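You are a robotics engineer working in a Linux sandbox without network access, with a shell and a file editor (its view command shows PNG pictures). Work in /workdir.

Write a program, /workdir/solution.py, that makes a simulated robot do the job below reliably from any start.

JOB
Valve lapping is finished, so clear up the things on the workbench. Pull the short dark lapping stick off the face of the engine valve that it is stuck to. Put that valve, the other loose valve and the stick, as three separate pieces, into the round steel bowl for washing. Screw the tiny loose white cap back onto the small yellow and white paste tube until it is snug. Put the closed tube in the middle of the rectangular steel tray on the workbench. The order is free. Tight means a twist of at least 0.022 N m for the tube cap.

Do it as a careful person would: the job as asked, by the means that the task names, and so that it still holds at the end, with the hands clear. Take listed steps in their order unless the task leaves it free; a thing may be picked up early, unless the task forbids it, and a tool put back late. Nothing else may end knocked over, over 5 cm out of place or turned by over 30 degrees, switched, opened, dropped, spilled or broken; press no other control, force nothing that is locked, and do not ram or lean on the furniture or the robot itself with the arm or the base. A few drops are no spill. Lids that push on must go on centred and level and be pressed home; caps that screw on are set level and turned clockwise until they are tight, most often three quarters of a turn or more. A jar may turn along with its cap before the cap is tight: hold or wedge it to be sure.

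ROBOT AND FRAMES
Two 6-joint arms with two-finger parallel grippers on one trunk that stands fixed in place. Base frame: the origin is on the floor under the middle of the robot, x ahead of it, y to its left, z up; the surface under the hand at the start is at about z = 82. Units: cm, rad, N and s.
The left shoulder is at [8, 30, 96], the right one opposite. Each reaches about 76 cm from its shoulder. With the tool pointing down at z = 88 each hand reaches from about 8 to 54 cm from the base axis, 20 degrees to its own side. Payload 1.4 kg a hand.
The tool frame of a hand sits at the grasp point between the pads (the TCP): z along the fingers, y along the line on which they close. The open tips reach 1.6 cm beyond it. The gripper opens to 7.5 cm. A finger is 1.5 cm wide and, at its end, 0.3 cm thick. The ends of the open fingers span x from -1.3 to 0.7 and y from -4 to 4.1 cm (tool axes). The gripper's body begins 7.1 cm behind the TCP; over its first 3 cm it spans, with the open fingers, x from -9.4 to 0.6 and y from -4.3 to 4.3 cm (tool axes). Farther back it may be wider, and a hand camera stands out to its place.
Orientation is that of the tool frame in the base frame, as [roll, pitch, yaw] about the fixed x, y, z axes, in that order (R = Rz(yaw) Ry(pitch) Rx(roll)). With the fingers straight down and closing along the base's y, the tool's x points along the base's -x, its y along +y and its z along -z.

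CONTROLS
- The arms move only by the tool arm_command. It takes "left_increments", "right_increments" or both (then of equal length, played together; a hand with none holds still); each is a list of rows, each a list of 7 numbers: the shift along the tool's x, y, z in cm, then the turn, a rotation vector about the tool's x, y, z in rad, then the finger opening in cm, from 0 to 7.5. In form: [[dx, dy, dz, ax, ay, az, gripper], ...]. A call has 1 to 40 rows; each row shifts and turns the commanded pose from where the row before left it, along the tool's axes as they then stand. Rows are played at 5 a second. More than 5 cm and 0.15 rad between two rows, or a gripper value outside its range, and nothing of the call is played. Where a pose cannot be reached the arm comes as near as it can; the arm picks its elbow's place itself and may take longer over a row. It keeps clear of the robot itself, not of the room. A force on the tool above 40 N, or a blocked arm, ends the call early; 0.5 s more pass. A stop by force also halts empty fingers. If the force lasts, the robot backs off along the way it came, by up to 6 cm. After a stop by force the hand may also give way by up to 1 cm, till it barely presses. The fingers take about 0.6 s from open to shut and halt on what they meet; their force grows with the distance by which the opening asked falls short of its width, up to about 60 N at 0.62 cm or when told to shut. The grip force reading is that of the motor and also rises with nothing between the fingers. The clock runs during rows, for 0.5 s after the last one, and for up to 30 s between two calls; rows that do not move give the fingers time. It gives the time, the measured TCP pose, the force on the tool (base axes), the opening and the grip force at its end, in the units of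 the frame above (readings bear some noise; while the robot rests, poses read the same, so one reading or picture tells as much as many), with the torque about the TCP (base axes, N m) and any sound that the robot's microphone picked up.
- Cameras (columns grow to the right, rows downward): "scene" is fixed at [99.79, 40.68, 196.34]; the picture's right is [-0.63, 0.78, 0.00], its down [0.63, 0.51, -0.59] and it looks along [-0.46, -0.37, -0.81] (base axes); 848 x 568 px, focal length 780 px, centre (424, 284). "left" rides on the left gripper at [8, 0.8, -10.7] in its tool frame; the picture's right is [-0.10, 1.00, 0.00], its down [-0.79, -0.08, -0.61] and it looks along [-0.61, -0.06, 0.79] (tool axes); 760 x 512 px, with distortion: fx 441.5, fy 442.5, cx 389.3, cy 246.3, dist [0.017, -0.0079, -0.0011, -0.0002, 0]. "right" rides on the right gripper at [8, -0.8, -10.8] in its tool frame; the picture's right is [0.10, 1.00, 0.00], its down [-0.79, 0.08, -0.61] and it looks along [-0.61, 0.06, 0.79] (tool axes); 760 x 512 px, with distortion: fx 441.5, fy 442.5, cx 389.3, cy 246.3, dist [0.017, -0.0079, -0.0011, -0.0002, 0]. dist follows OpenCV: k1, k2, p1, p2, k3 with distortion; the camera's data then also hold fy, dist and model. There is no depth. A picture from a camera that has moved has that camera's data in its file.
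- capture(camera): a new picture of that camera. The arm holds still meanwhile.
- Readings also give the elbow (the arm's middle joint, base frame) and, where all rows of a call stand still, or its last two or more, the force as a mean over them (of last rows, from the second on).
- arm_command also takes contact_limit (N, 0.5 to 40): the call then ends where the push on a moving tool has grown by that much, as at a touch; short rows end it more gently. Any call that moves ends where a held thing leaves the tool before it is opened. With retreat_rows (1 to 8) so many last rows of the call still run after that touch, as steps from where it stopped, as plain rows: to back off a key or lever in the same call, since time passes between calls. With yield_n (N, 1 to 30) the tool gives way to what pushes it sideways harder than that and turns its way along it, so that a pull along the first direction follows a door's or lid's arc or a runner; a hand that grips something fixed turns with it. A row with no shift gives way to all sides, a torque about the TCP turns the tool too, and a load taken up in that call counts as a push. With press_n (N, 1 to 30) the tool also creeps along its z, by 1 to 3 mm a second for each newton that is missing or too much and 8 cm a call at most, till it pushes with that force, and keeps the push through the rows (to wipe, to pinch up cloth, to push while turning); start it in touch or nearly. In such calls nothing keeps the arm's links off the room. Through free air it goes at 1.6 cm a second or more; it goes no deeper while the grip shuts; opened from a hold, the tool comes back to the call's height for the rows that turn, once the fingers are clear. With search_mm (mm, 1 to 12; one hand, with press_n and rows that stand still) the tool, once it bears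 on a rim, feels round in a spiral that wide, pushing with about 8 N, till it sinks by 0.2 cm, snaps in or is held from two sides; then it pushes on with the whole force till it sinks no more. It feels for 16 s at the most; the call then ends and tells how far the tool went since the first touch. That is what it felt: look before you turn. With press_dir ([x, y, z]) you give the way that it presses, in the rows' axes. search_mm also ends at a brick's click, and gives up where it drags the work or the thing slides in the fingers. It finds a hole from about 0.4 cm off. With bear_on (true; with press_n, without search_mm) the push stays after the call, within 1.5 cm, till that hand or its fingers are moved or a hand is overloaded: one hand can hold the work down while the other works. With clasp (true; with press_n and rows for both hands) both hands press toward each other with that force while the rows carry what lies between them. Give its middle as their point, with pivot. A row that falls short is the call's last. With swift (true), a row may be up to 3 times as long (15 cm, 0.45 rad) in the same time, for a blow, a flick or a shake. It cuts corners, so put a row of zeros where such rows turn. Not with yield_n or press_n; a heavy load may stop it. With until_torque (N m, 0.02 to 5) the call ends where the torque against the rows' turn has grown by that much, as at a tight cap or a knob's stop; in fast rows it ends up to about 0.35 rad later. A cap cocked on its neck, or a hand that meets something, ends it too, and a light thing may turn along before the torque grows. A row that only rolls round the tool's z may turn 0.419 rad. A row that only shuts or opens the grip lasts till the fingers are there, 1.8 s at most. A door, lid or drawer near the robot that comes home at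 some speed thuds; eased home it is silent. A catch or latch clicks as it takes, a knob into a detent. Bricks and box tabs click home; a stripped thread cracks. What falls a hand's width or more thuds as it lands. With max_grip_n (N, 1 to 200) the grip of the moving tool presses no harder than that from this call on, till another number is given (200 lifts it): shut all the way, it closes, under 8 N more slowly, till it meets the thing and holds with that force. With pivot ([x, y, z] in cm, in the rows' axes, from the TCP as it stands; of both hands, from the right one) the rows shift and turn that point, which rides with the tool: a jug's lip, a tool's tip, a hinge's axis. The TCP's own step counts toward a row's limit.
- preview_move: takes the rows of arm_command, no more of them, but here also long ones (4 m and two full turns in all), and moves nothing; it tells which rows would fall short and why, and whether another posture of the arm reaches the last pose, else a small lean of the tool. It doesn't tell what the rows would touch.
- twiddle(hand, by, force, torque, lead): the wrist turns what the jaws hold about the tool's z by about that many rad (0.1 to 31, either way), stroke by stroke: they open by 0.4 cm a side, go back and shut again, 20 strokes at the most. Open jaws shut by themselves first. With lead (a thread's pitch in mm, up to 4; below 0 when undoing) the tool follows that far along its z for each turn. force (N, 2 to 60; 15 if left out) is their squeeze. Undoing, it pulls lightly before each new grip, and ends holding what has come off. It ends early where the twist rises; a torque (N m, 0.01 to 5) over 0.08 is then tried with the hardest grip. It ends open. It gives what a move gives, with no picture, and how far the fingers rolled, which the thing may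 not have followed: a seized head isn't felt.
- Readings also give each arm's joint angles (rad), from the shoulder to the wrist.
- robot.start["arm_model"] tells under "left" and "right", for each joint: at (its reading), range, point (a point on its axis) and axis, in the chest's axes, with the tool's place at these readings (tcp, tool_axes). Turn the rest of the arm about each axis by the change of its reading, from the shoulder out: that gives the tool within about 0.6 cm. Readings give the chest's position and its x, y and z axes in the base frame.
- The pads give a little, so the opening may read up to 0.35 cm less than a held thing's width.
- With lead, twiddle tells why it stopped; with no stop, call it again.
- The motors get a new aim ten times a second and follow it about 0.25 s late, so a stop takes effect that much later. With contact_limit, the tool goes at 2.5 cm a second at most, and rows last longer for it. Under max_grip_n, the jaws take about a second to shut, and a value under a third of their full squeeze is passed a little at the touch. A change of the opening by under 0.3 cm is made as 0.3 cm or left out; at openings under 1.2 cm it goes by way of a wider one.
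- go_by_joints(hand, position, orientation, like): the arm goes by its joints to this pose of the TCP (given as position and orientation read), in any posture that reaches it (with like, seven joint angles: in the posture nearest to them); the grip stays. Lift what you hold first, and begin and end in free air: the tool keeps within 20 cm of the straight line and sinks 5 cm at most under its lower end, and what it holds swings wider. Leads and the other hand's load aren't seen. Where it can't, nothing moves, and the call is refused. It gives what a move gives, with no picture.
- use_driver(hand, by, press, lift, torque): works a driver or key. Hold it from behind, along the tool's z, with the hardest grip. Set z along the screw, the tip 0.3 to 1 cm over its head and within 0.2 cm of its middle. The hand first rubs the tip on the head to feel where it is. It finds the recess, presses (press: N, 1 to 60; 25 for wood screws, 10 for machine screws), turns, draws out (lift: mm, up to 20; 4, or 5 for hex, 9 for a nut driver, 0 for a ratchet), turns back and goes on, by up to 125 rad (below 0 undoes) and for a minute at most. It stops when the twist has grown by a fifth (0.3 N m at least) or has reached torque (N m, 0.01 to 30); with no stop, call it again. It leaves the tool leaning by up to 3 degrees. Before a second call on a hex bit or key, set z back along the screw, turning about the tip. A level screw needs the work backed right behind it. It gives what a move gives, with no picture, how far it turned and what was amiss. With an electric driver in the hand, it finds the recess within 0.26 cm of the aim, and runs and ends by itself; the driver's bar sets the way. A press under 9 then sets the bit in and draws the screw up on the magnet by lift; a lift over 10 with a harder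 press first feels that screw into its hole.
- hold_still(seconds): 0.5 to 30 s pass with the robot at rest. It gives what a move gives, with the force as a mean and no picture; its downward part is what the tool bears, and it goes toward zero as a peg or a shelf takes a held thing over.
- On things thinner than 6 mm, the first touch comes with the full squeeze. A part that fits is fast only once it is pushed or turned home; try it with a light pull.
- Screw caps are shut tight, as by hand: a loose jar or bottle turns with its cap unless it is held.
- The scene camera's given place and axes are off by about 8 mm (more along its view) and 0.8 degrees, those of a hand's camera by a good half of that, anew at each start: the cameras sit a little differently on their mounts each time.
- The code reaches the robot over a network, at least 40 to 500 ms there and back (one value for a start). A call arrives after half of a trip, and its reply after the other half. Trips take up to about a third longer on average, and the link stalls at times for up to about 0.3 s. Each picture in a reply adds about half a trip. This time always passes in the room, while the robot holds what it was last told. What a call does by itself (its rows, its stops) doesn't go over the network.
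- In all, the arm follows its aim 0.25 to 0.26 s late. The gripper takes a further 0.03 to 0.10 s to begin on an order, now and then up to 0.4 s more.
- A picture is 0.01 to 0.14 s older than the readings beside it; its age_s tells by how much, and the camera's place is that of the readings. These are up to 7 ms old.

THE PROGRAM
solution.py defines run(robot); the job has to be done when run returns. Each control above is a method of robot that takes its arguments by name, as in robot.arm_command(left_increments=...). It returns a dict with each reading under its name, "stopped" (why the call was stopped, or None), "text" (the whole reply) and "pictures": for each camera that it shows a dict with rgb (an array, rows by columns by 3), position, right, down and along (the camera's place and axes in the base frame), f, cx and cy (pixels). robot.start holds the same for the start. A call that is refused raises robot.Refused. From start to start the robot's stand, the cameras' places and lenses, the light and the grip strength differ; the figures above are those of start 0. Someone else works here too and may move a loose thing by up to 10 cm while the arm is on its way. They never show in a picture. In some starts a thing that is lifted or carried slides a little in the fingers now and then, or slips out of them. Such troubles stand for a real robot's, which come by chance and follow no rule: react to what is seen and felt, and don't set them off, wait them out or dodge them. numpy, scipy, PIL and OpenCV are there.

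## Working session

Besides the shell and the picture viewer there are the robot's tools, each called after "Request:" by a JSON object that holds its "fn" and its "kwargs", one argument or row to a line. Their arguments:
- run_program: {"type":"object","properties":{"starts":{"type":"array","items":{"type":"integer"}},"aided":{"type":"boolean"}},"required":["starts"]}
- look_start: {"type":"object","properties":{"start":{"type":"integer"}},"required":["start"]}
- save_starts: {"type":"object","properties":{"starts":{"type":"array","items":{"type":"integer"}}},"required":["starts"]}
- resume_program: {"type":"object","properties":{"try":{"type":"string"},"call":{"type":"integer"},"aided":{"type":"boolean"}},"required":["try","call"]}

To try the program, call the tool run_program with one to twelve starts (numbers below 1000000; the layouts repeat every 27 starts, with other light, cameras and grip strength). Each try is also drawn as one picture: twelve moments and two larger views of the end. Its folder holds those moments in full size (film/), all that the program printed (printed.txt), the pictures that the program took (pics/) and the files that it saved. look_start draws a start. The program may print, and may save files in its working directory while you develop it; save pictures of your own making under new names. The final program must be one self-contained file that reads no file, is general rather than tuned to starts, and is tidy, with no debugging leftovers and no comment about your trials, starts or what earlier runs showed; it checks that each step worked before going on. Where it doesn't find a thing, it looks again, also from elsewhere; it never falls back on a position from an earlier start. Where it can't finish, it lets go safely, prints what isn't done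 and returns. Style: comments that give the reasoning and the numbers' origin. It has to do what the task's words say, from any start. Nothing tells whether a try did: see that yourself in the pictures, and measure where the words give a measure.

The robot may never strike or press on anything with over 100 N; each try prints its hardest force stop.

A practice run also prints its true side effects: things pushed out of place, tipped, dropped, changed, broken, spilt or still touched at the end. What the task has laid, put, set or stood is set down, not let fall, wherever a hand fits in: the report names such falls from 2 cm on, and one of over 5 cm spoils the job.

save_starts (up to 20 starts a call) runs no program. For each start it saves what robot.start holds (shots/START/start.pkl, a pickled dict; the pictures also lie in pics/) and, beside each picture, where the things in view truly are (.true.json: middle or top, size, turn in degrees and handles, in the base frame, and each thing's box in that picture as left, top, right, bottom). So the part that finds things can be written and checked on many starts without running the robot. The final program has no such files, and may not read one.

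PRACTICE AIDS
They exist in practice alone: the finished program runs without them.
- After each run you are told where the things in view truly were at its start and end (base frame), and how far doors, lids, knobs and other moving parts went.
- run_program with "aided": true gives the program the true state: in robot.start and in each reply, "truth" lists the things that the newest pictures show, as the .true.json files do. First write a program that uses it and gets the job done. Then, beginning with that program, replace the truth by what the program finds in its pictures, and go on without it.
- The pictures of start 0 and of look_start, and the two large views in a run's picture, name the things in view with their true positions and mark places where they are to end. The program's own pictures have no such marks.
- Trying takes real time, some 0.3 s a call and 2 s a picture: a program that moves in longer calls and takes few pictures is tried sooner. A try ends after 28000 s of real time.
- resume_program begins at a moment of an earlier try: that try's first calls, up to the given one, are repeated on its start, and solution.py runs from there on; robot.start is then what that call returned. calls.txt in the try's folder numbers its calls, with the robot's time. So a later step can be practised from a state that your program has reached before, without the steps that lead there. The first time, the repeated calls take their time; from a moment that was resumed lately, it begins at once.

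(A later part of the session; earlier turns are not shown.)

Request:
{"fn": "run_program", "kwargs": {
  "starts": [2,3,6,0],
  "aided": true
}}

```text
start 2: the program ran to its end; ended at 397 s after 202 calls; force stops 0; side effects: none; picture: runs/021_start2/film.png
truly, at the start (base frame, cm): intake valve middle [51.9, 15.4, 83.5], turned -90.0 degrees; steel wash bowl middle [63.0, 28.0, 85.0], turned -90.0 degrees; exhaust valve middle [47.9, 25.2, 82.6], turned 148.0 degrees; lapping stick middle [45.9, 18.2, 82.9], turned -90.0 degrees; valve paste tube middle [45.0, -6.1, 82.9], turned 90.0 degrees; small steel tray middle [61.0, -12.0, 84.0], turned -90.0 degrees; wire brush middle [42.4, -38.6, 82.8], turned -90.0 degrees; tube cap middle [45.0, 10.0, 82.4], turned -90.0 degrees; paint brush middle [65.0, -38.0, 82.7], turned -70.0 degrees
truly, at the end (base frame, cm): intake valve middle [62.1, 26.2, 83.1], turned -93.0 degrees; steel wash bowl middle [62.7, 27.9, 85.0], turned -91.0 degrees; exhaust valve middle [62.5, 30.2, 83.1], turned -110.0 degrees; lapping stick middle [62.8, 27.9, 83.1], turned -93.0 degrees; valve paste tube middle [61.4, -11.7, 83.1], turned 116.0 degrees; small steel tray middle [61.0, -12.0, 84.0], turned -90.0 degrees; wire brush middle [42.4, -38.6, 82.8], turned -90.0 degrees; right workbench drawer middle [49.7, -21.8, 67.0], slid to 0.0 (shut 0.0, open 32.0); left workbench drawer middle [49.7, 36.7, 67.0], slid to 0.0 (shut 0.0, open 32.0); tube cap middle [62.2, -14.5, 83.2], turned -142.0 degrees; paint brush middle [65.0, -38.0, 82.7], turned -70.0 degrees
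truly, parts that move: left workbench drawer slides from 0 (shut) to 320 (open) mm: 0 at the start, 0 to 0 on the way, 0 at the end; right workbench drawer slides from 0 (shut) to 320 (open) mm: 0 at the start, 0 to 0 on the way, 0 at the end
The job is done.

start 3: the program ran to its end; ended at 680 s after 328 calls; force stops 0; side effects: none; picture: runs/021_start3/film.png
truly, at the start (base frame, cm): intake valve middle [46.9, 10.4, 83.5], turned -90.0 degrees; steel wash bowl middle [58.0, 23.0, 85.0], turned -90.0 degrees; exhaust valve middle [42.9, 20.2, 82.6], turned 148.0 degrees; lapping stick middle [40.9, 13.2, 82.9], turned -90.0 degrees; valve paste tube middle [40.0, -11.1, 82.9], turned 90.0 degrees; small steel tray middle [56.0, -17.0, 84.0], turned -90.0 degrees; wire brush middle [37.4, -43.6, 82.8], turned -90.0 degrees; paint brush middle [60.0, -43.0, 82.7], turned -70.0 degrees; tube cap middle [40.0, 5.0, 82.4], turned -90.0 degrees; cotton rag middle [62.8, 62.6, 82.1], its own corners [[52.0, 73.3, 82.2], [52.1, 51.7, 82.2], [73.9, 51.8, 82.1], [73.5, 73.8, 82.2]], 98% lying open
truly, at the end (base frame, cm): steel wash bowl middle [58.0, 23.0, 85.0], turned -90.0 degrees; exhaust valve middle [57.8, 25.5, 83.0], turned 152.0 degrees; lapping stick middle [57.8, 22.9, 83.2], turned -95.0 degrees; valve paste tube middle [55.7, -16.7, 83.1], turned 130.0 degrees; small steel tray middle [56.0, -17.0, 84.0], turned -90.0 degrees; wire brush middle [37.4, -43.6, 82.8], turned -90.0 degrees; tube cap middle [57.1, -19.3, 83.2], turned 6.0 degrees; right workbench drawer middle [44.7, -26.8, 67.0], slid to 0.0 (shut 0.0, open 32.0); paint brush middle [60.0, -43.0, 82.7], turned -70.0 degrees
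truly, parts that move: left workbench drawer slides from 0 (shut) to 320 (open) mm: 0 at the start, 0 to 0 on the way, 0 at the end; right workbench drawer slides from 0 (shut) to 320 (open) mm: 0 at the start, 0 to 0 on the way, 0 at the end
Setback: the right hand missed the freed valve.
Setback: the stick with its valve is not seen clearly in the left hand.
Setback: the stick with its valve is not seen clearly in the left hand.
Setback: the stick with its valve is not seen clearly in the left hand.
The job is done.

start 6: the program ran to its end; ended at 417 s after 189 calls; force stops 0; side effects: none; picture: runs/021_start6/film.png
truly, at the start (base frame, cm): intake valve middle [51.9, 5.4, 83.5], turned -90.0 degrees; steel wash bowl middle [63.0, 18.0, 85.0], turned -90.0 degrees; exhaust valve middle [47.9, 15.2, 82.6], turned 148.0 degrees; lapping stick middle [45.9, 8.2, 82.9], turned -90.0 degrees; valve paste tube middle [45.0, -16.1, 82.9], turned 90.0 degrees; small steel tray middle [61.0, -22.0, 84.0], turned -90.0 degrees; wire brush middle [42.4, -48.6, 82.8], turned -90.0 degrees; tube cap middle [45.0, 0.0, 82.4], turned -90.0 degrees; paint brush middle [65.0, -48.0, 82.7], turned -70.0 degrees; cotton rag middle [67.8, 57.6, 82.1], its own corners [[57.0, 68.3, 82.2], [57.1, 46.7, 82.2], [78.9, 46.8, 82.1], [78.5, 68.8, 82.2]], 98% lying open
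truly, at the end (base frame, cm): intake valve middle [63.3, 16.0, 83.2], turned -104.0 degrees; steel wash bowl middle [63.0, 18.0, 85.0], turned -90.0 degrees; exhaust valve middle [63.3, 20.1, 83.2], turned -123.0 degrees; lapping stick middle [63.2, 18.2, 83.2], turned -107.0 degrees; valve paste tube middle [61.1, -22.3, 83.1], turned -86.0 degrees; small steel tray middle [61.0, -22.0, 84.0], turned -90.0 degrees; wire brush middle [42.4, -48.6, 82.8], turned -90.0 degrees; tube cap middle [61.4, -19.3, 83.2], turned 174.0 degrees; right workbench drawer middle [49.7, -31.8, 67.0], slid to 0.0 (shut 0.0, open 32.0); left workbench drawer middle [49.7, 26.7, 67.0], slid to 0.0 (shut 0.0, open 32.0); paint brush middle [65.0, -48.0, 82.7], turned -70.0 degrees
truly, parts that move: left workbench drawer slides from 0 (shut) to 320 (open) mm: 0 at the start, 0 to 0 on the way, 0 at the end; right workbench drawer slides from 0 (shut) to 320 (open) mm: 0 at the start, 0 to 0 on the way, 0 at the end
The job is done.

start 0: the program ran to its end; ended at 384 s after 184 calls; force stops 0; side effects: none; picture: runs/021_start0/film.png
truly, at the start (base frame, cm): intake valve middle [46.9, 5.4, 83.5], turned -90.0 degrees; steel wash bowl middle [58.0, 18.0, 85.0], turned -90.0 degrees; exhaust valve middle [42.9, 15.2, 82.6], turned 148.0 degrees; lapping stick middle [40.9, 8.2, 82.9], turned -90.0 degrees; valve paste tube middle [40.0, -16.1, 82.9], turned 90.0 degrees; small steel tray middle [56.0, -22.0, 84.0], turned -90.0 degrees; wire brush middle [37.4, -48.6, 82.8], turned -90.0 degrees; paint brush middle [60.0, -48.0, 82.7], turned -70.0 degrees; tube cap middle [40.0, 0.0, 82.4], turned -90.0 degrees; cotton rag middle [62.8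, 57.6, 82.1], its own corners [[52.0, 68.3, 82.2], [52.1, 46.7, 82.2], [73.9, 46.8, 82.1], [73.5, 68.8, 82.2]], 98% lying open
truly, at the end (base frame, cm): intake valve middle [57.7, 15.7, 83.1], turned -105.0 degrees; steel wash bowl middle [58.0, 18.0, 85.0], turned -90.0 degrees; exhaust valve middle [58.1, 20.2, 83.1], turned -136.0 degrees; lapping stick middle [58.6, 17.8, 83.1], turned -95.0 degrees; valve paste tube middle [55.7, -21.9, 83.1], turned 122.0 degrees; small steel tray middle [56.0, -22.0, 84.0], turned -90.0 degrees; wire brush middle [37.4, -48.6, 82.8], turned -90.0 degrees; tube cap middle [56.8, -24.7, 83.2], turned 2.0 degrees; right workbench drawer middle [44.7, -31.8, 67.0], slid to 0.0 (shut 0.0, open 32.0); paint brush middle [60.0, -48.0, 82.7], turned -70.0 degrees
truly, parts that move: left workbench drawer slides from 0 (shut) to 320 (open) mm: 0 at the start, 0 to 0 on the way, 0 at the end; right workbench drawer slides from 0 (shut) to 320 (open) mm: 0 at the start, 0 to 0 on the way, 0 at the end
The job is done.
```

```bash
cd /workdir; cat src/b_things.py
```

```text
from a_core import *  # BUILD: drop


# ---------------------------------------------------------------- the things

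# How a part stands out from the wood beside it: the fall in (warmth, light, green) from
# outside to inside that counts as a full match. Each is about half the usual fall.
GREY, DARK, WHITE, YELLOW = np.array([[6.0, 0, 0], [4.0, 1.8, 0], [3.5, -0.8, 0], [0, 0, -2.5]])


def loop(count):
    """Angles round a circle, each paired with one a little further on."""
    return (np.arange(count)[:, None] + [0, 0.1]) * 2 * np.pi / count


class Rod:
    """A thing made of oval sections along its x axis.

    sections: rows of (x, half width), or of (x, half width, half height, height of the middle)
    rings: the x at which an edge runs round it
    paint: rows of (from x, to x, how it stands out); the first serves to anchor the search
    rest: (height of its origin, rise of its axis in rad) as it lies on a level top"""

    headings = np.radians(np.arange(0, 360, 4))

    def __init__(self, name, sections, rings, paint, rest):
        self.name, self.rings = name, rings
        self.sections = np.array([s if len(s) == 4 else (*s, s[1], 0) for s in sections], float)
        self.ends = self.sections[[0, -1], 0]
        self.rest = pose([0, 0, rest[0]], rot([0, -rest[1], 0]))
        counts = [int((b - a) / 0.7) + 2 for a, b, _ in paint]
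        x = np.concatenate([np.linspace(a, b, n) for (a, b, _), n in zip(paint, counts)])
        self.looks = np.repeat([look for _, _, look in paint], counts, axis=0)
        self.weights = np.repeat(np.power(counts, -0.5), counts)
        wide, _, z = self.section(x)
        self.inside, self.outside = (
            np.stack(np.broadcast_arrays(x[:, None], y, z[:, None]), axis=-1)
            for y in (np.outer(wide, [-0.6, 0, 0.6]), np.outer(1.2 * wide + 0.3, [-1, 1])))
        if paint[0][2] is GREY:  # a steel end must also stop where it should
            tip = np.argmax(np.abs(x[:counts[0]]))
            self.outside[tip, 0] = [x[tip] + np.sign(x[tip]) * 0.9, 0, z[tip]]
        self.anchor = np.array([np.mean(paint[0][:2]), 0, 0])
        self.middle = np.array([self.ends.mean(), 0, self.section(self.ends.mean())[2]])
        self.hull = np.vstack([self.ring(x, 12)[:, 0] for x in self.sections[:, 0]])

    def section(self, x):
        return [np.interp(x, self.sections[:, 0], column) for column in self.sections.T[1:]]

    def ring(self, x, count):
        wide, high, z = self.section(x)
        angle = loop(count)
        return np.stack([x + 0 * angle, wide * np.cos(angle), z + high * np.sin(angle)], axis=-1)

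    def outline(self, eye):
        """Point pairs on the edges that an eye at this place would see if nothing hid them."""
        x = np.arange(self.ends[0] + 0.1, self.ends[1] - 0.05, 0.16)[:, None] + [0, 0.02]
        wide, high, z = self.section(x)
        ey, ez = -(eye[2] - z), eye[1]  # across the line of sight
        size = np.hypot(wide * ey, high * ez) + 1e-9
        sides = [np.stack([x, k * wide ** 2 * ey / size, z + k * high ** 2 * ez / size], axis=-1) for k in (1, -1)]
        return np.vstack(sides + [self.ring(x, int(8 + 32 * self.section(x)[0])) for x in self.rings])

    def beyond_rim(self, points):
        """About how far points are from the thing as seen from above, when it lies."""
        x = points[..., 0]
        return np.maximum(np.abs(points[..., 1]) - self.section(x)[0], np.maximum(self.ends[0] - x, x - self.ends[1]))

    def gap(self, points):
        """About how far points are from the thing; below zero inside."""
        x, y, z = np.moveaxis(points, -1, 0)
        wide, high, middle = self.section(x)
        radial = np.hypot(y, z - middle) * (1 - 1 / (np.hypot(y / wide, (z - middle) / high) + 1e-9))
        return np.maximum(np.where(np.hypot(y, z - middle) < 0.01, -high, radial),
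                          np.maximum(self.ends[0] - x, x - self.ends[1]))


class Cap(Rod):
    """The cap stands on its mouth, so it is a white spot whichever way it is turned."""

    headings = np.zeros(1)

    def __init__(self):
        super().__init__("cap", [(0, 0.72), (0.835, 0.71)], [0, 0.835], [(0, 0.835, WHITE)], (0, np.pi / 2))
        spokes = self.ring(0, 12)[:, 0].reshape(2, 6, 3).swapaxes(0, 1) / 0.72
        self.inside, self.outside = 0.35 * spokes + [0.5, 0, 0], 1.3 * spokes + [0.4, 0, 0]
        self.looks, self.weights = np.tile(WHITE, (6, 1)), np.ones(6)

    def beyond_rim(self, points):
        return np.linalg.norm(points - [0.4, 0, 0], axis=-1) - 0.75


class Vessel:
    """An open steel vessel whose rim is a rectangle with round corners; its origin is on the bench."""

    rest, anchor, middle = np.eye(4), np.zeros(3), np.zeros(3)
    floor = 0.5  # the height at which things came to rest in it

    def __init__(self, name, half_size, corner, height, wall):
        self.name, self.corner, self.height, self.wall = name, corner, height, wall
        self.straight = np.array(half_size) - corner
        self.headings = np.radians(np.arange(0, 180, 5)) if self.straight.any() else np.zeros(1)
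        self.inside, self.outside = (self.rim(out, 32)[:, :1] for out in (-0.5, 0.7))
        self.looks, self.weights = np.tile(GREY, (32, 1)), np.ones(32)

    def beyond_rim(self, points):
        over = np.abs(points[..., :2]) - self.straight
        return np.linalg.norm(np.maximum(over, 0), axis=-1) + np.minimum(over.max(axis=-1), 0) - self.corner

    def rim(self, out, count):
        spokes = np.stack([np.cos(loop(count)), np.sin(loop(count)), 0 * loop(count)], axis=-1)
        points = 8 * spokes
        for _ in range(12):
            points += spokes * (out - self.beyond_rim(points))[..., None]
        return points + self.height * UP

    def outline(self, eye):
        return self.rim(0, 90)

    def gap(self, points):
        """About how far points are from the wall, which leans in by `wall` from the lip to the floor."""
        out, below = self.beyond_rim(points), self.height - points[..., 2]
        inward = -out - 0.7 - self.wall * np.clip(below / self.height, 0, 1)
        return np.maximum(np.maximum(out, inward), -below)


def valve_sections(head):
    return [(0, head), (0.14, head), (0.34, 0.76 * head), (0.7, 0.4), (1.1, 0.27), (1.5, 0.24), (6.8, 0.24)]


# Sizes in cm, measured in calibrated hand pictures. Valves and stick have their origin on
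# the valve's face, the tube at the tip of its nozzle, the cap in its mouth.
VALVE_PAINT = [(2.1, 6.5, GREY), (0.1, 0.5, DARK)]
STICK_SECTIONS = [(-6.68, 0.58), (-5.15, 0.58), (-5.1, 0.4), (-1.35, 0.4), (-1.3, 0.46), (-0.5, 0.66), (-0.01, 0.95)]
STICK_PAINT = [(-6.3, -5.4, GREY), (-4.6, -0.4, DARK)]
TUBE_BODY = [(-6.22, 1.99, 0.03, -0.71), (-5.2, 1.83, 0.22, -0.58), (-3.2, 1.5, 0.55, -0.31),
             (-2.0, 1.28, 0.8, -0.13), (-1.1, 1.07, 0.98, 0), (-0.923, 0.952), (-0.55, 0.36)]
TUBE_PAINT = [(-4.9, -3.5, YELLOW), (-6.0, -5.7, WHITE), (-2.8, -1.4, WHITE)]

LOOSE_VALVE = Rod("loose valve", valve_sections(1.05), [0, 1.8, 6.8], VALVE_PAINT, (1.05, -0.12))
FREED_VALVE = Rod("freed valve", valve_sections(1.24), [0, 1.8, 6.8], VALVE_PAINT, (1.21, -0.145))
STICK = Rod("stick", STICK_SECTIONS, [-6.68, -5.15, -0.01], STICK_PAINT, (0.9, 0.05))
PAIR = Rod("stick with its valve", STICK_SECTIONS + valve_sections(1.24), [-6.68, -5.15, 0, 1.8, 6.8],
           VALVE_PAINT + STICK_PAINT, (1.22, 0.096))
TUBE = Rod("tube", TUBE_BODY + [(-0.51, 0.326), (0, 0.326)], [-6.22, -5.2, -0.923, 0], TUBE_PAINT, (1.04, 0.05))
CAP = Cap()
BOWL = Vessel("bowl", (7.15, 7.15), 7.15, 5.85, 1.2)
TRAY = Vessel("tray", (10.0, 6.75), 2.6, 3.9, 1.4)


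# ---------------------------------------------------------------- finding things

WORK_AREA = (24, 76), (-44, 44)  # the part of the bench top that the hands reach, and a rim's width more


def lying(shape, x, y, heading):
    """The pose of a thing at rest on the bench, with its anchor over (x, y)."""
    T = pose(R=rot(heading * UP)) @ shape.rest
    return pose([x, y, BENCH] - apply(T, shape.anchor) * [1, 1, 0]) @ T


def heading_of(T):
    return np.arctan2(T[1, 0], T[0, 0])


def likeness(shape, places, views):
    """For rows of (x, y, heading): how much it looks as if the thing lay there, up to 1.

    A part that no view shows counts as a miss, with a quarter of its weight."""
    count = shape.inside.shape[1]
    local = apply(lying(shape, 0, 0, 0), np.concatenate([shape.inside, shape.outside], axis=1))
    x, y, heading = places.T[:, :, None, None]
    flat = (local[..., 0] + 1j * local[..., 1]) * np.exp(1j * heading) + x + 1j * y
    points = np.stack(np.broadcast_arrays(flat.real, flat.imag, local[..., 2]), axis=-1)
    total, seen = np.zeros((2, len(places), len(local)))
    for view in views:
        near = view.within(view.project(points[:, 0, 0]), -120)
        values = sample(view.layers, view.project(points[near]))
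        level = np.einsum("pmkc,mc->pmk", values[..., :3], shape.looks)
        inside = (level[..., :count].mean(axis=-1) + level[..., :count].min(axis=-1)) / 2
        weight = (values[..., 3].min(axis=-1) > 0.99) * view.sharpness(points[near, :, 0])
        total[near] += weight * np.tanh(1.3 * np.maximum(level[..., count:].min(axis=-1) - inside, -0.5))
        seen[near] += weight
    return total / (seen + 1e-9) @ shape.weights / (np.where(seen > 0, 1, 0.25) @ shape.weights)


def spots(shape, views, others):
    """Places on the bench that are greyer (or yellower) than the wood, where the anchor may be."""
    grid = bench_grid(*WORK_AREA, 0.15, apply(lying(shape, 0, 0, 0), shape.inside[0, 0])[2])
    total, seen = np.zeros((2, *grid.shape[:2]), np.float32)
    for view in views:
        values = sample(view.layers, view.project(grid))
        weight = (values[..., 3] > 0.99) * view.sharpness(grid)
        if weight.any():
            fall = np.percentile(values[weight > 0][:, :3], 60, axis=0) - values[..., :3]
            total += weight * np.clip(fall @ shape.looks[0], 0, 1.5)
            seen += weight
    level = blur(total / (seen + 1e-9), 1)
    if isinstance(shape, Vessel):
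        return grid[::7, ::7][blur(level, 20)[::7, ::7] > 0.5][:, :2]
    level -= cv2.morphologyEx(level, cv2.MORPH_OPEN, np.ones((27, 27)))  # nothing over 4 cm wide
    for other, T in others.items():
        level[other.beyond_rim(apply(inv(T), grid)) < 0.6] = 0
    peaks = (level > 0.3) & (level >= cv2.dilate(level, np.ones((5, 5))) - 0.03)
    ranked = grid[peaks][np.argsort(-level[peaks]), :2]
    _, first = np.unique(np.round(ranked / 0.6), axis=0, return_index=True)
    return ranked[np.sort(first)[:400]]


def place_of(shape, T):
    return np.r_[apply(T, shape.anchor)[:2], heading_of(T) * (len(shape.headings) > 1)]


def search(shape, views, others, guess=None):
    """The likeliest resting pose of a thing in the views, and how well it fits, up to 1."""
    found = spots(shape, views, others)
    places = np.dstack(np.broadcast_arrays(found[:, :1], found[:, 1:], shape.headings))
    best = [] if guess is None else [(np.inf, place_of(shape, guess))]
    for start in range(0, len(places), 30):
        part = places[start:start + 30]
        scores = likeness(shape, part.reshape(-1, 3), views).reshape(len(part), -1)
        best += zip(scores.max(axis=1), part[np.arange(len(part)), scores.argmax(axis=1)])
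    if not best:
        return None, 0.0
    places = np.array([place for _, place in sorted(best, key=lambda item: -item[0])[:20]])
    ahead, aside, turn = np.array(list(itertools.product((0, -1, 1, -3, 3), (0, -1, 1), (0, -1, 1)))).T
    for size in (0.5, 0.4, 0.3, 0.2, 0.1):
        shift = size * (ahead + 1j * aside) * np.exp(1j * places[:, 2:])
        tries = places[:, None] + np.dstack([shift.real, shift.imag, 0 * shift.real + 0.12 * size * turn * (len(shape.headings) > 1)])
        scores = likeness(shape, tries.reshape(-1, 3), views).reshape(len(places), -1)
        places = tries[np.arange(len(places)), scores.argmax(axis=1)]
    ranked, found = places[np.argsort(-scores.max(axis=1))], []
    while len(ranked) and len(found) < 3:
        found.append(confirm(shape, lying(shape, *ranked[0]), views))
        ranked = ranked[np.linalg.norm((ranked - ranked[0]) * [1, 1, 2], axis=1) > 0.8]
    return max(found, key=lambda item: item[1])


def confirm(shape, T, views):
    """A resting pose near T made exact, and how well colours and edges bear it out, up to 1."""
    def worth(view):
        points = apply(T, shape.inside[:, 0])
        return (sample(view.layers, view.project(points))[:, 3] * view.sharpness(points)).mean()

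    views = sorted(views, key=worth, reverse=True)[:3]
    (T,), (on_edges,), _ = fit_outlines([(shape, T)], [on_bench(T)], views)
    place = place_of(shape, T)
    return lying(shape, *place), (likeness(shape, place[None], views)[0] + on_edges) / 2


def in_fingers(points, opening):
    """Which points (tool frame) lie inside a finger or the gripper's body."""
    x, y, z = np.moveaxis(points, -1, 0)
    y = np.abs(y) - opening / 2
    finger = (z < 1.7) & (x > -0.75 - 0.85 * (1.6 - z)) & (y > -0.1) & (y < np.interp(z, [-4.5, -1, 1.6], [2.3, 0.9, 0.4]))
    return (x < 0.72) & (z > -10) & (finger | ((z < -6) & (x > -9.4) & (y + opening / 2 < 5)))


def visible(points, view, things, hands):
    """Which points no thing and no hand (pose, opening) hides from a view."""
    eye = view.camera[:3, 3]
    way = points[:, None] + unit(eye - points)[:, None] * np.r_[0.05:1:0.05, 1:9:0.12][:, None]
    hidden = np.zeros(way.shape[:2], bool)
    for shape, T in things:
        hidden |= shape.gap(apply(inv(T), way)) < -0.025
    for tool, opening in hands:
        hidden |= in_fingers(apply(inv(tool), way), opening)
    uv = view.project(points)
    return ~hidden.any(axis=1) & view.within(uv)


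def edge_score(view, edges, outlines):
    """How well each of many outlines follows clean edges; print, with edges all ways, counts nothing."""
    uv = view.project(outlines)
    length = np.linalg.norm(uv[..., 1, :] - uv[..., 0, :], axis=-1).mean(axis=0)
    uv, n = with_normals(uv)
    across, along = edge_strength(edges, uv, n), edge_strength(edges, uv, n[..., ::-1] * [-1, 1])
    return (across - along) / (across + along + 0.02) * view.within(uv) @ length / length.sum()


def scout(pairs, frame, spread, view):
    """The pixels at which an outline fits best, sought widely so that no neighbouring edge
    misleads the exact fit: random poses, drawn ever nearer to the best ones so far."""
    local, chance, best = apply(inv(frame), pairs), np.random.default_rng(0), np.zeros((1, 6))
    for scale, softness in ((1.3, 2.5), (0.5, 2), (0.25, 1.5), (0.12, 1)):
        x = best[chance.integers(len(best), size=2000)] + scale * spread * chance.normal(size=(2000, 6))
        moved = apply(frame, local + x[:, None, None, :3] + np.cross(x[:, None, None, 3:], local))
        score = edge_score(view, blur(view.edges, softness), moved) - 0.005 * ((x / spread) ** 2).sum(axis=1)
        best = x[np.argsort(-score)[:40]]
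    return view.project(moved[score.argmax(), :, 0])


def fit_outlines(things, freedoms, views, holders=None):
    """Move things (shape, pose) onto the edges in the views.

    A freedom is (frame, spread): how far a thing may be shifted along and turned about that
    frame's axes. For held things, `holders` tells which view's hand each belongs to.
    Returns the poses, the share of each outline that lies on edges, and how far the last
    view's hand is from where the calibration has it, if the first one's is right."""
    held, count = holders is not None, len(things)
    play = 0.3 if held else 0.12  # the calibration is less exact far from the survey's postures
    spread = np.concatenate([s for _, s in freedoms] + [[play] * 3] * (len(views) - 1))

    def shifts(x):
        return np.r_[0, 0, 0, x[6 * count:]].reshape(-1, 3)

    def poses(x):
        return [pose(shifts(x)[holders[i] if held else 0]) @ F @ step(x[6 * i:6 * i + 6]) @ inv(F) @ T
                for i, ((_, T), (F, _)) in enumerate(zip(things, freedoms))]

    def outline(x):
        moved = poses(x)
        return [views[k].project(apply(moved[i], pairs) - shifts(x)[k]) for k, i, pairs in parts]

    def visible_parts(x):
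        for k, view in enumerate(views):
            seen = [(shape, pose(-shifts(x)[k]) @ T) for (shape, _), T in zip(things, poses(x))]
            hands = [(pose(shift - shifts(x)[k]) @ v.tool, v.opening) for v, shift in zip(views, shifts(x)) if held]
            for i, (shape, T) in enumerate(seen):
                pairs = shape.outline(apply(inv(T), view.camera[:3, 3]))
                points = apply(T, pairs[:, 0])
                keep = visible(points, view, seen, hands)
                if not held:
                    keep &= sample(view.layers, view.project(points))[:, 3] > 0.99
                if keep.sum() > 4:
                    yield k, i, pairs[keep]

    x = np.zeros(len(spread))
    if held:
        parts, marks = list(visible_parts(x)), []
        for k, i, pairs in parts:
            frame, own = freedoms[i]
            wide = np.hypot(own, np.repeat([play * (holders[i] != k), 0], 3))
            marks.append(scout(apply(things[i][1], pairs), frame, wide, views[k]))
        x = least_squares(lambda x: np.concatenate([(uv[:, 0] - mark).ravel() / 5 for uv, mark in zip(outline(x), marks)]
                                                   + [x / spread]), x, x_scale=spread).x
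    for reaches in ((4, 3) if held else (8, 5), (3, 2)):  # what is hidden changes as the things move
        parts = list(visible_parts(x))
        if not parts:
            return poses(x), np.zeros(count), np.zeros(3)
        x, fits = snap_outline(outline, [views[k].edges for k, _, _ in parts], x, spread, reaches)
    fits = [np.concatenate([fit for fit, part in zip(fits, parts) if part[1] == i] + [[]]) for i in range(count)]
    return poses(x), np.array([fit.sum() / max(len(fit), 15) for fit in fits]), shifts(x)[-1]


def on_bench(T):
    """The freedom of a thing that lies on the bench."""
    return pose(T[:3, 3]), np.array([0.5, 0.5, 0.03, 0.003, 0.003, 0.15])


def on_floor(shape, vessel, at, view):
    """The likeliest pose of a thing in a vessel, and the share of its outline that lies on edges.

    Steel does not stand out from steel by its colour, so only edges count. Those of the
    thing are then wiped from the view, so that it is not found twice."""
    grid = bench_grid((-9, 9), (-9, 9), 0.25, vessel.floor).reshape(-1, 3)
    grid = apply(at, grid[vessel.beyond_rim(grid) < -3.4])  # half a piece's length from the rim
    edges, eye, found = blur(view.edges, 2.5), view.camera[:3, 3] - at[:3, 3], []
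    for heading in shape.headings:
        T = pose(R=rot(heading * UP)) @ pose(-shape.middle * [1, 0, 0]) @ shape.rest
        pairs = shape.outline(apply(inv(T), eye))[::3]
        pairs = pairs[shape.gap(pairs[:, 0] + 0.1 * unit(apply(inv(T), eye))) > -0.03]
        scores = edge_score(view, edges, apply(T, pairs) + grid[:, None, None])
        found.append((scores.max(), pose(grid[scores.argmax()]) @ T))
    fitted = [fit_outlines([(shape, T)], [(pose(T[:3, 3]), np.array([0.4, 0.4, 0.15, 0.03, 0.03, 0.1]))], [view])
              for _, T in sorted(found, key=lambda item: -item[0])[:3]]
    (T,), (fit,), _ = max(fitted, key=lambda result: result[1][0])
    for a, b in zip(shape.sections[:, 0], shape.sections[1:, 0]):
        corners = view.project(apply(T, np.r_[shape.ring(a, 12), shape.ring(b, 12)][:, 0]))
        corners = cv2.convexHull(corners.round().astype(np.int32))
        cv2.polylines(cv2.fillPoly(view.edges, [corners], 0), [corners], True, 0, 7)
    return T, fit
```

```bash
cd /workdir; cat src/a_core.py
```

```text
import itertools

import cv2
import numpy as np
from scipy.optimize import least_squares
from scipy.spatial.transform import Rotation

BENCH = 82.0  # given height of the bench top; the calibration makes it exact by definition
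UP = np.array([0.0, 0.0, 1.0])


# ---------------------------------------------------------------- geometry (cm, rad)

def rot(vector):
    return cv2.Rodrigues(np.asarray(vector, float))[0]


def turn_of(R):
    return Rotation.from_matrix(R[:3, :3]).as_rotvec()


def pose(place=(0, 0, 0), R=np.eye(3)):
    T = np.eye(4)
    T[:3, :3], T[:3, 3] = R, place
    return T


def step(x):
    """The pose reached by the shift x[:3] and the turn x[3:]."""
    return pose(x[:3], rot(x[3:6]))


def inv(T):
    return pose(-T[:3, :3].T @ T[:3, 3], T[:3, :3].T)


def apply(T, points):
    return np.asarray(points, float) @ T[:3, :3].T + T[:3, 3]


def unit(v):
    return v / np.linalg.norm(v, axis=-1, keepdims=True)


def axes(*columns):
    """The rotation nearest to three rounded axes."""
    return Rotation.from_matrix(np.array(columns).T).as_matrix()


def read_tool(reply, side):
    return pose(reply[side + "_position"],
                Rotation.from_euler("xyz", reply[side + "_orientation"]).as_matrix())


def read_camera(picture):
    return pose(picture["position"], axes(picture["right"], picture["down"], picture["along"]))


# ---------------------------------------------------------------- the arms' kinematics

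JOINTS = [0, 1, 3, 4, 5, 6]  # the third of the seven listed joints has no range


class Kinematics:
    """One arm's model, and what has to be added to its readings to get the true poses."""

    # Spread expected of: joint zeros, shift and tilt of the arm's foot, shift and turn of
    # the camera against where the fingers' outline puts it.
    SPREAD = np.repeat([0.04, 0.04, 0.5, 0.015, 0.25, 0.01], 3)

    def __init__(self, start, side):
        model = start["arm_model"][side]
        chest = pose(start["chest position"], axes(*start["chest axes"]))
        self.side = side
        self.mirror = 1 if side == "left" else -1
        self.at = np.array(model["at"])[JOINTS]
        self.low, self.high = np.array(model["range"])[JOINTS].T
        self.points = apply(chest, np.array(model["point"])[JOINTS])
        self.axes = unit(np.array(model["axis"])[JOINTS]) @ chest[:3, :3].T
        self.tool_at = chest @ pose(model["tcp"], axes(*model["tool_axes"]))
        self.given_mount = inv(read_tool(start, side)) @ read_camera(start["pictures"][side])
        self.mount = self.given_mount  # the camera as seen from the fingers
        self.errors = np.zeros(18)

    def forward(self, q, with_jacobian=False):
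        T, points, directions = np.eye(4), [], []
        for point, axis, angle in zip(self.points, self.axes, q - self.at):
            points.append(apply(T, point))
            directions.append(T[:3, :3] @ axis)
            R = rot(axis * angle)
            T = T @ pose(point - R @ point, R)
        T = T @ self.tool_at
        if not with_jacobian:
            return T
        return T, np.c_[np.cross(directions, T[:3, 3] - np.array(points)), directions].T

    def inverse(self, goal, q, margin=0.0):
        """Joint angles near q at which the tool reads `goal`, or None."""
        weight = np.repeat([1.0, 15.0], 3)  # a radian counts as the hand's length
        for _ in range(30):
            T, jacobian = self.forward(q, True)
            miss = np.r_[goal[:3, 3] - T[:3, 3], turn_of(goal @ inv(T))] * weight
            if np.linalg.norm(miss) < 0.005:
                return q
            jacobian = jacobian * weight[:, None]
            change = np.linalg.solve(jacobian.T @ jacobian + 0.3 * np.eye(6), jacobian.T @ miss)
            change *= min(1.0, 0.5 / np.abs(change).max())
            q = np.clip(q + change, self.low + margin, self.high - margin)
        return None

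    def correction(self, q, errors):
        """(before, after) such that the true camera is before @ read tool @ after."""
        foot = pose(self.points[0])
        before = (foot @ step(errors[6:12]) @ inv(foot)
                  @ self.forward(q + errors[:6]) @ inv(self.forward(q)))
        return before, self.mount @ step(errors[12:])

    def true_tool(self, q, read=None):
        before, after = self.correction(q, self.errors)
        return before @ (self.forward(q) if read is None else read) @ after @ inv(self.mount)

    def true_inverse(self, goal, q, margin=0.0):
        """Joint readings at which the fingers truly are at `goal`, or None."""
        foot = pose(self.points[0])
        aim = (foot @ inv(step(self.errors[6:12])) @ inv(foot) @ goal
               @ self.mount @ inv(step(self.errors[12:])) @ inv(self.mount))
        q = self.inverse(aim, q + self.errors[:6], margin)
        return None if q is None else q - self.errors[:6]


# ---------------------------------------------------------------- pictures

# Corners of a finger, measured in hand pictures: (x, y beyond its pad, z) in the tool frame.
FINGER_FRONT = np.array([[0.587, -0.039, 1.552], [0.613, 0.213, 1.656], [0.594, 0.321, 1.359],
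                         [0.587, 0.695, -0.757], [0.597, 0.827, -1.272], [0.602, 2.168, -4.533]])
FINGER_BACK = np.array([[-0.673, -0.025, 1.516], [-3.629, 0.073, -2.087]])
FINGER_PLATE = np.array([[0.606, -3.1, -6.243], [0.588, -1.137, -6.23]])  # on one finger only


def on_finger(corners, opening, sign):
    return (np.asarray(corners) + [0, opening / 2, 0]) * [1, sign, 1]


def sample(image, uv):
    """The image's values at the pixels uv (any shape; remap wants rows under 32768 long)."""
    count = uv[..., 0].size
    rows = np.zeros((count // 1024 + 1, 1024, 2), np.float32)
    rows.reshape(-1, 2)[:count] = uv.reshape(-1, 2)
    values = cv2.remap(image, rows, None, cv2.INTER_LINEAR, borderMode=cv2.BORDER_REPLICATE)
    return values.reshape(-1, *image.shape[2:])[:count].reshape(uv.shape[:-1] + image.shape[2:])


def blur(image, sigma):
    return cv2.GaussianBlur(image, (0, 0), sigma)


class View:
    """A hand picture with the pose that it was taken from."""

    def __init__(self, picture, arm, q, opening):
        self.arm, self.opening = arm, opening
        self.read = read_camera(picture) @ inv(arm.given_mount)
        exact = arm.inverse(self.read, q)  # the picture's pose is newer than the last readings
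        self.q = q if exact is None else exact
        self.focal = np.array([picture["f"], picture.get("fy", picture["f"])])
        self.centre = np.array([picture["cx"], picture["cy"]])
        self.dist = np.array(picture.get("dist", np.zeros(5)), float)
        self.size = np.array(picture["rgb"].shape[1::-1])
        # Logarithms turn exposure, colour cast and shade into offsets. Red over blue tells
        # wood from all that is grey; green over blue tells the tube's yellow.
        log = np.log(blur(picture["rgb"].astype(np.float32), 0.8) + 10)
        self.light = log.mean(axis=2)
        self.warmth = blur(log[..., 0] - log[..., 2], 0.8)
        self.green = blur(log[..., 1] - log[..., 2], 0.8)
        self.edges = edge_map(self)
        self.locate()

    def locate(self):
        self.tool = self.arm.true_tool(self.q, self.read)
        self.camera = self.tool @ self.arm.mount
        free = cv2.copyMakeBorder(self.unblocked()[2:-2, 2:-2], 2, 2, 2, 2, cv2.BORDER_CONSTANT)
        self.layers = np.dstack([self.warmth, self.light, self.green, free])

    def project(self, points, camera=None):
        X = apply(inv(self.camera if camera is None else camera), points)
        x, y = np.moveaxis(X[..., :2] / np.maximum(X[..., 2:], 0.1), -1, 0)
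        k1, k2, p1, p2, _ = self.dist
        r2 = np.minimum(x * x + y * y, 3.0)
        radial = 1 + k1 * r2 + k2 * r2 * r2
        return np.stack([x * radial + 2 * p1 * x * y + p2 * (r2 + 2 * x * x),
                         y * radial + 2 * p2 * x * y + p1 * (r2 + 2 * y * y)],
                        axis=-1) * self.focal + self.centre

    def within(self, uv, border=2):
        return ((uv > border) & (uv < self.size - 1 - border)).all(axis=-1)

    def sharpness(self, points):
        """How much this view's word on the points is worth: more from near and from above."""
        way = self.camera[:3, 3] - points
        return np.maximum(way[..., 2], 0) ** 2 / (way ** 2).sum(axis=-1) ** 2 * 400

    def unblocked(self):
        """1 where the picture shows something other than its own hand."""
        free = np.ones(self.size[::-1], np.uint8)
        root = [[0.6, 2.3, -6.3], [0.6, 0, -6.3]]
        faces = [np.r_[FINGER_FRONT, root], np.r_[FINGER_FRONT[:1], FINGER_BACK, root[1:]],
                 [root[1], FINGER_BACK[1], [-8, 0, -6.3]]]
        shapes = [on_finger(face, self.opening, sign) for face in faces for sign in (1, -1)]
        shapes.append([[0.7, -5, -6.1], [0.7, 5, -6.1], [0.7, 5, -11], [0.7, -5, -11]])
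        for shape in shapes:
            cv2.fillPoly(free, [self.project(shape, self.arm.mount).round().astype(np.int32)], 0)
        return cv2.erode(free, np.ones((5, 5), np.uint8))


def edge_map(view):
    """Each pixel's gradient as a tensor (xx, xy, yy), with strong edges toned down."""
    layers = np.dstack([view.light, 2 * view.warmth])
    gx, gy = (cv2.Sobel(layers, -1, *order) / 8 for order in ((1, 0), (0, 1)))
    products = np.dstack([(gx * gx).sum(2), (gx * gy).sum(2), (gy * gy).sum(2)])
    return products / (np.sqrt(products[..., :1] + products[..., 2:]) + 0.01)


def edge_strength(edges, uv, n):
    """How strong an edge runs through the pixels uv, across the normals n."""
    t = sample(edges, uv)
    return np.maximum(t[..., 0] * n[..., 0] ** 2 + 2 * t[..., 1] * n[..., 0] * n[..., 1]
                      + t[..., 2] * n[..., 1] ** 2, 0)


def segment(a, b, count):
    """Outline points along a line, each paired with a point a little further on."""
    t = (np.arange(count)[:, None, None] + np.array([[0.5], [0.6]])) / count
    return np.asarray(a) + np.subtract(b, a) * t


def with_normals(uv):
    """Pixels of an outline's points and the normals there, from its projected point pairs."""
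    along = unit(uv[..., 1, :] - uv[..., 0, :] + 1e-9)
    return uv[..., 0, :], along[..., ::-1] * [-1, 1]


def snap_outline(outline, edge_maps, x, spread, reaches):
    """Move the unknowns x until an outline lies on the pictures' edges.

    outline(x) gives the projected point pairs for each edge map; x is expected within
    `spread` of zero. Returns x and, for each map, which points found their edge."""
    for reach in reaches:
        offsets, marks = np.arange(-reach, reach + 0.1, 0.5), []
        for edges, pairs in zip(edge_maps, outline(x)):
            uv, n = with_normals(pairs)
            profile = edge_strength(edges, uv[:, None] + n[:, None] * offsets[:, None], n[:, None])
            k = np.clip((profile * np.exp(-0.3 * (offsets / reach) ** 2)).argmax(axis=1), 1, len(offsets) - 2)
            a, b, c = (profile[np.arange(len(k)), k + i] for i in (-1, 0, 1))
            shift = offsets[k] + 0.5 * np.clip((a - c) / (2 * np.minimum(a - 2 * b + c, -1e-9)), -1, 1)
            marks.append((uv + n * shift[:, None], n, np.clip(b / 0.04, 0, 1)))

        def misses(x):
            return [((pairs[:, 0] - uv) * n).sum(axis=1) for pairs, (uv, n, _) in zip(outline(x), marks)]

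        def cost(x):  # a point that is far off is on some other edge, and counts little
            soft = [np.arctan(m * 3 / reach) * reach / 3 * mark[2] for m, mark in zip(misses(x), marks)]
            return np.concatenate(soft + [0.7 * x / spread])

        x = least_squares(cost, x, x_scale=spread, max_nfev=12).x
    return x, [(np.abs(m) < 1) & (mark[2] > 0.3) for m, mark in zip(misses(x), marks)]


# ---------------------------------------------------------------- calibration

def calibrate_mount(arm, views):
    """Find the camera's true place on the hand from the outline of the open fingers.

    The fingers stand still in the views while the room behind them changes, so their
    edges are the ones that survive averaging. Returns the share of the outline that fits."""
    edges, view = np.mean([view.edges for view in views], axis=0), views[0]
    front, back = FINGER_FRONT, FINGER_BACK
    lines = [(front[0], front[1], 4), (front[2], front[3], 12), (front[4], front[5], 12),
             (back[0], back[1], 14), (front[0], back[0], 5)]
    points = np.vstack([on_finger(segment(*line), view.opening, sign) for sign in (1, -1) for line in lines]
                       + [on_finger(segment(*FINGER_PLATE, 10), view.opening, arm.mirror)])
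    # The camera may sit a centimetre off: try all shifts first, then fit shift and turn.
    lateral, axial = np.arange(-1.4, 1.41, 0.08), np.arange(-1.8, 1.81, 0.2)
    shifts = np.array(list(itertools.product(lateral, lateral, axial)))
    uv = view.project(points[:, 0] - (shifts @ arm.given_mount[:3, :3].T)[:, None], arm.given_mount)
    strength = edge_strength(blur(edges, 2), uv, with_normals(view.project(points, arm.given_mount))[1])
    x = np.r_[shifts[np.sqrt(strength).mean(axis=1).argmax()], 0, 0, 0]
    x, fits = snap_outline(lambda x: [view.project(points, arm.given_mount @ step(x))], [edges],
                           x, np.repeat([1.0, 0.008], 3), (6, 4, 2, 2))
    arm.mount = arm.given_mount @ step(x)
    return fits[0].mean()


def bench_grid(x_range, y_range, pitch, z=BENCH):
    x, y = np.meshgrid(np.arange(*x_range, pitch), np.arange(*y_range, pitch), indexing="ij")
    return np.dstack([x, y, np.full_like(x, z)])


def wood_marks(view):
    """Knots and stains of the bench top in a view: their rays (camera frame) and descriptors."""
    pitch, corner = 0.08, np.array([20, -45])
    grid = bench_grid((corner[0], 72), (corner[1], 45), pitch)
    uv = view.project(grid)
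    near = np.linalg.norm(grid - view.camera[:3, 3], axis=2) < 48
    seen = view.within(uv) & near & (sample(view.unblocked(), uv) > 0)
    warmth = sample(blur(view.warmth, 2), uv)
    wood = (seen & (warmth > np.percentile(warmth[seen], 70) - 0.2)).astype(np.uint8)
    wood = cv2.erode(cv2.morphologyEx(wood, cv2.MORPH_CLOSE, np.ones((7, 7))), np.ones((7, 7))) * seen
    wood, light = wood.astype(np.float32), sample(view.light, uv)
    grain = (light - blur(light * wood, 12) / (blur(wood, 12) + 1e-4)) * wood
    grain = (128 + 127 * np.tanh(blur(grain, 1) / 0.12)).astype(np.uint8)
    sift = cv2.SIFT_create(1200, contrastThreshold=0.02, edgeThreshold=8)
    found = sift.detect(grain, cv2.erode(wood, np.ones((9, 9))).astype(np.uint8))
    upright = {k.pt: cv2.KeyPoint(*k.pt, k.size, 0, k.response, k.octave) for k in found}
    found, descriptors = sift.compute(grain, list(upright.values()))
    places = np.array([[*(corner + pitch * (np.array(k.pt[::-1]) - 0.25)), BENCH] for k in found])
    return apply(inv(view.camera), places.reshape(-1, 3)), descriptors


def hit_bench(cameras, rays):
    """Where rays (camera frame) meet the bench top: x, y and the distance from the camera."""
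    directions = np.einsum("...ij,...j->...i", cameras[..., :3, :3], unit(rays))
    reach = (BENCH - cameras[..., 2:3, 3]) / directions[..., 2:]
    return np.concatenate([cameras[..., :2, 3] + directions[..., :2] * reach, reach], axis=-1)


def calibrate_arms(arms, views):
    """Fit both arms' errors so that marks seen in two views meet on the bench top.

    Returns how many pairs of marks agree to a pixel."""
    marks = [wood_marks(view) for view in views]
    places = [hit_bench(view.camera, rays)[:, :2] for view, (rays, _) in zip(views, marks)]
    pairs = []
    for i, j in itertools.combinations(range(len(views)), 2):
        if min(len(places[i]), len(places[j])) < 10:
            continue
        near = np.linalg.norm(places[i][:, None] - places[j], axis=2) < 9  # 2 x 6 degrees at 40 cm
        ranked = cv2.BFMatcher().knnMatch(marks[i][1], marks[j][1], 2, mask=near.astype(np.uint8))
        match = np.array([(m[0].queryIdx, m[0].trainIdx) for m in ranked
                          if len(m) == 2 and m[0].distance < 0.75 * m[1].distance])
        if len(match) < 10:
            continue
        _, agree = cv2.estimateAffine2D(places[i][match[:, 0]], places[j][match[:, 1]],
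                                        ransacReprojThreshold=0.4)
        if agree is not None and agree.sum() >= 8:
            pairs += [(i, j, marks[i][0][a], marks[j][0][b]) for a, b in match[agree.ravel() > 0][:60]]
    if len(pairs) < 50:
        return 0
    first, second, rays1, rays2 = map(np.array, zip(*pairs))
    # Unknowns: 18 errors an arm, and for each view the joints' play of about 0.8 mm and 0.15 degrees.
    spread = np.r_[np.tile(Kinematics.SPREAD, 2), np.tile(np.repeat([0.08, 0.0026], 3), len(views))]
    own = [np.r_[18 * arms.index(view.arm) + np.arange(18), 36 + 6 * i + np.arange(6)]
           for i, view in enumerate(views)]

    def camera(view, x):
        before, after = view.arm.correction(view.q, x[:18])
        return before @ view.read @ step(x[18:]) @ after

    def apart(one, two):  # as an angle, in half pixels: a gap in cm would reward a shrunken room
        return (one - two)[..., :2] / (0.0012 * np.hypot(one[..., 2:], two[..., 2:]))

    x = np.r_[arms[0].errors, arms[1].errors, np.zeros(6 * len(views))]
    for tolerance in (30, 15, 8, 4, 2, 1.5, 1.5):  # Gauss-Newton, ever less patient with outliers
        nudges = np.r_[np.zeros((1, 24)), 1e-5 * np.eye(24)]
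        cameras = np.array([[camera(view, x[k] + n) for n in nudges] for view, k in zip(views, own)])
        one, two = hit_bench(cameras[first], rays1[:, None]), hit_bench(cameras[second], rays2[:, None])
        gap, jacobian = apart(one[:, 0], two[:, 0]), np.zeros((len(pairs), 2, len(x)))
        for index, nudged in ((first, apart(one[:, 1:], two[:, :1])), (second, apart(one[:, :1], two[:, 1:]))):
            jacobian[np.arange(len(pairs))[:, None], :, np.array(own)[index]] += (nudged - gap[:, None]) / 1e-5
        weight = np.repeat(1 / (1 + (gap ** 2).sum(axis=1) / tolerance ** 2), 2)
        A = jacobian.reshape(-1, len(x))
        x = x - np.linalg.solve(A.T @ (A * weight[:, None]) + np.diag(spread ** -2.0),
                                A.T @ (gap.ravel() * weight) + x / spread ** 2)
    arms[0].errors, arms[1].errors = x[:18], x[18:36]
    for view in views:
        view.locate()
    return int((np.linalg.norm(gap, axis=1) < 2).sum())
```

View /workdir/runs/021_start3/film.png

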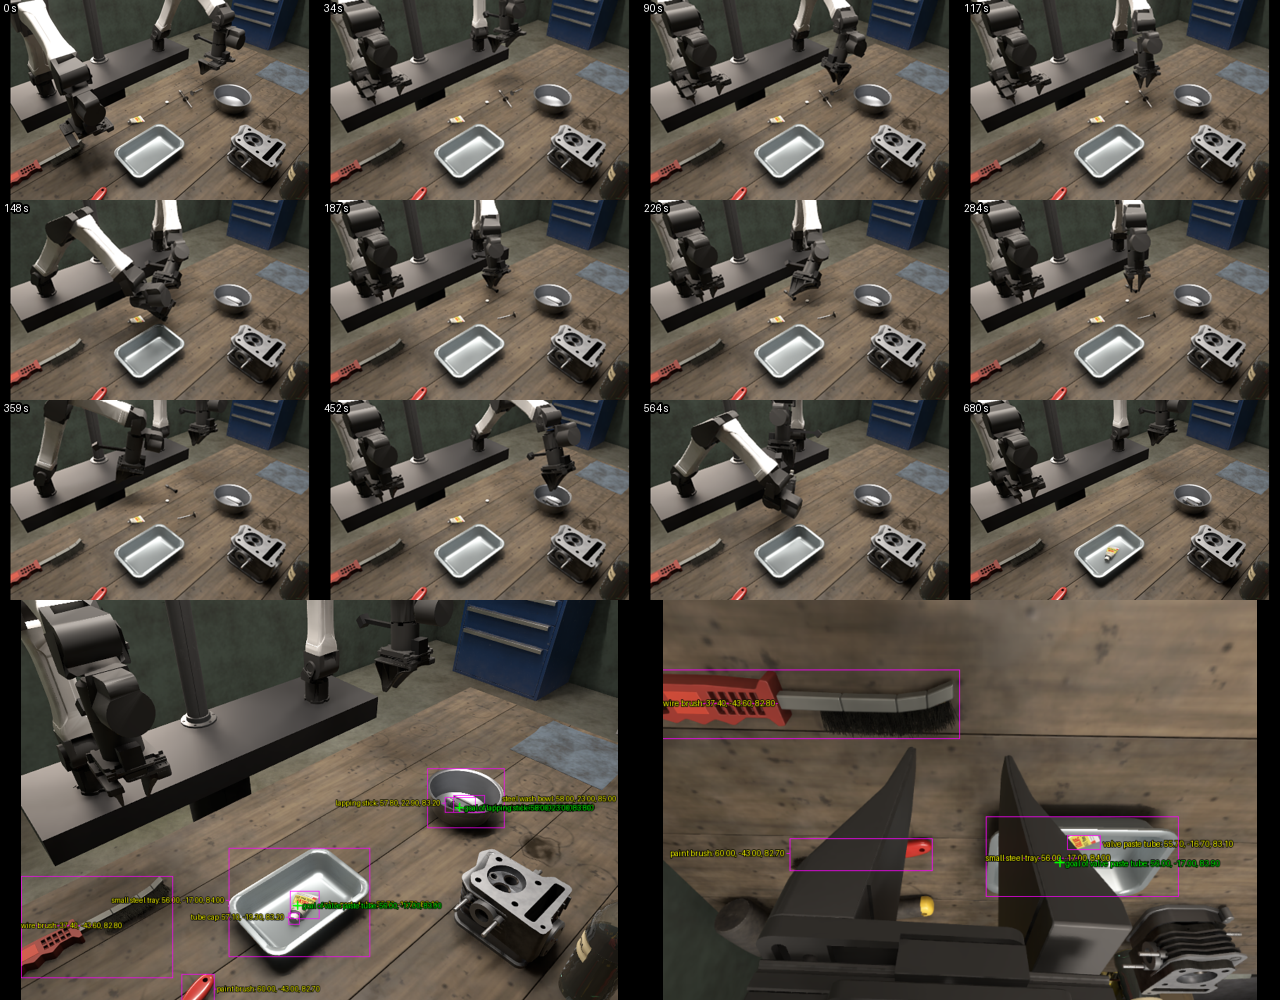

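```bash
cd /workdir; cat dev/build.py; cat dev/tracer.py 2>/dev/null | head -120; ls runs/021_start3; wc runs/021_start3/log.txt
```

```text
"python3 dev/build.py [final]  -> solution.py (dev wrapper or the self-contained file)"
import sys,glob,os,time,shutil
os.chdir('/workdir')
text=''.join(''.join(l for l in open(f) if 'BUILD: drop' not in l) for f in sorted(glob.glob('src/[a-z]_*.py')))
if 'final' in sys.argv: open('solution.py','w').write(text)
else:
    open('solution.py','w').write(text+"\n\nimport sys; sys.path.insert(0,'/workdir/dev'); import trace_run\nrun=trace_run.wrap(globals(),%s)\n"%(sys.argv[1] if len(sys.argv)>1 else 'None'))
open('dev/prog.py','w').write(text)
calls.txt
film
film.png
log.txt
pics
printed.txt
rec.pkl
solution.py
states.pkl
  275  3381 18659 runs/021_start3/log.txt
```

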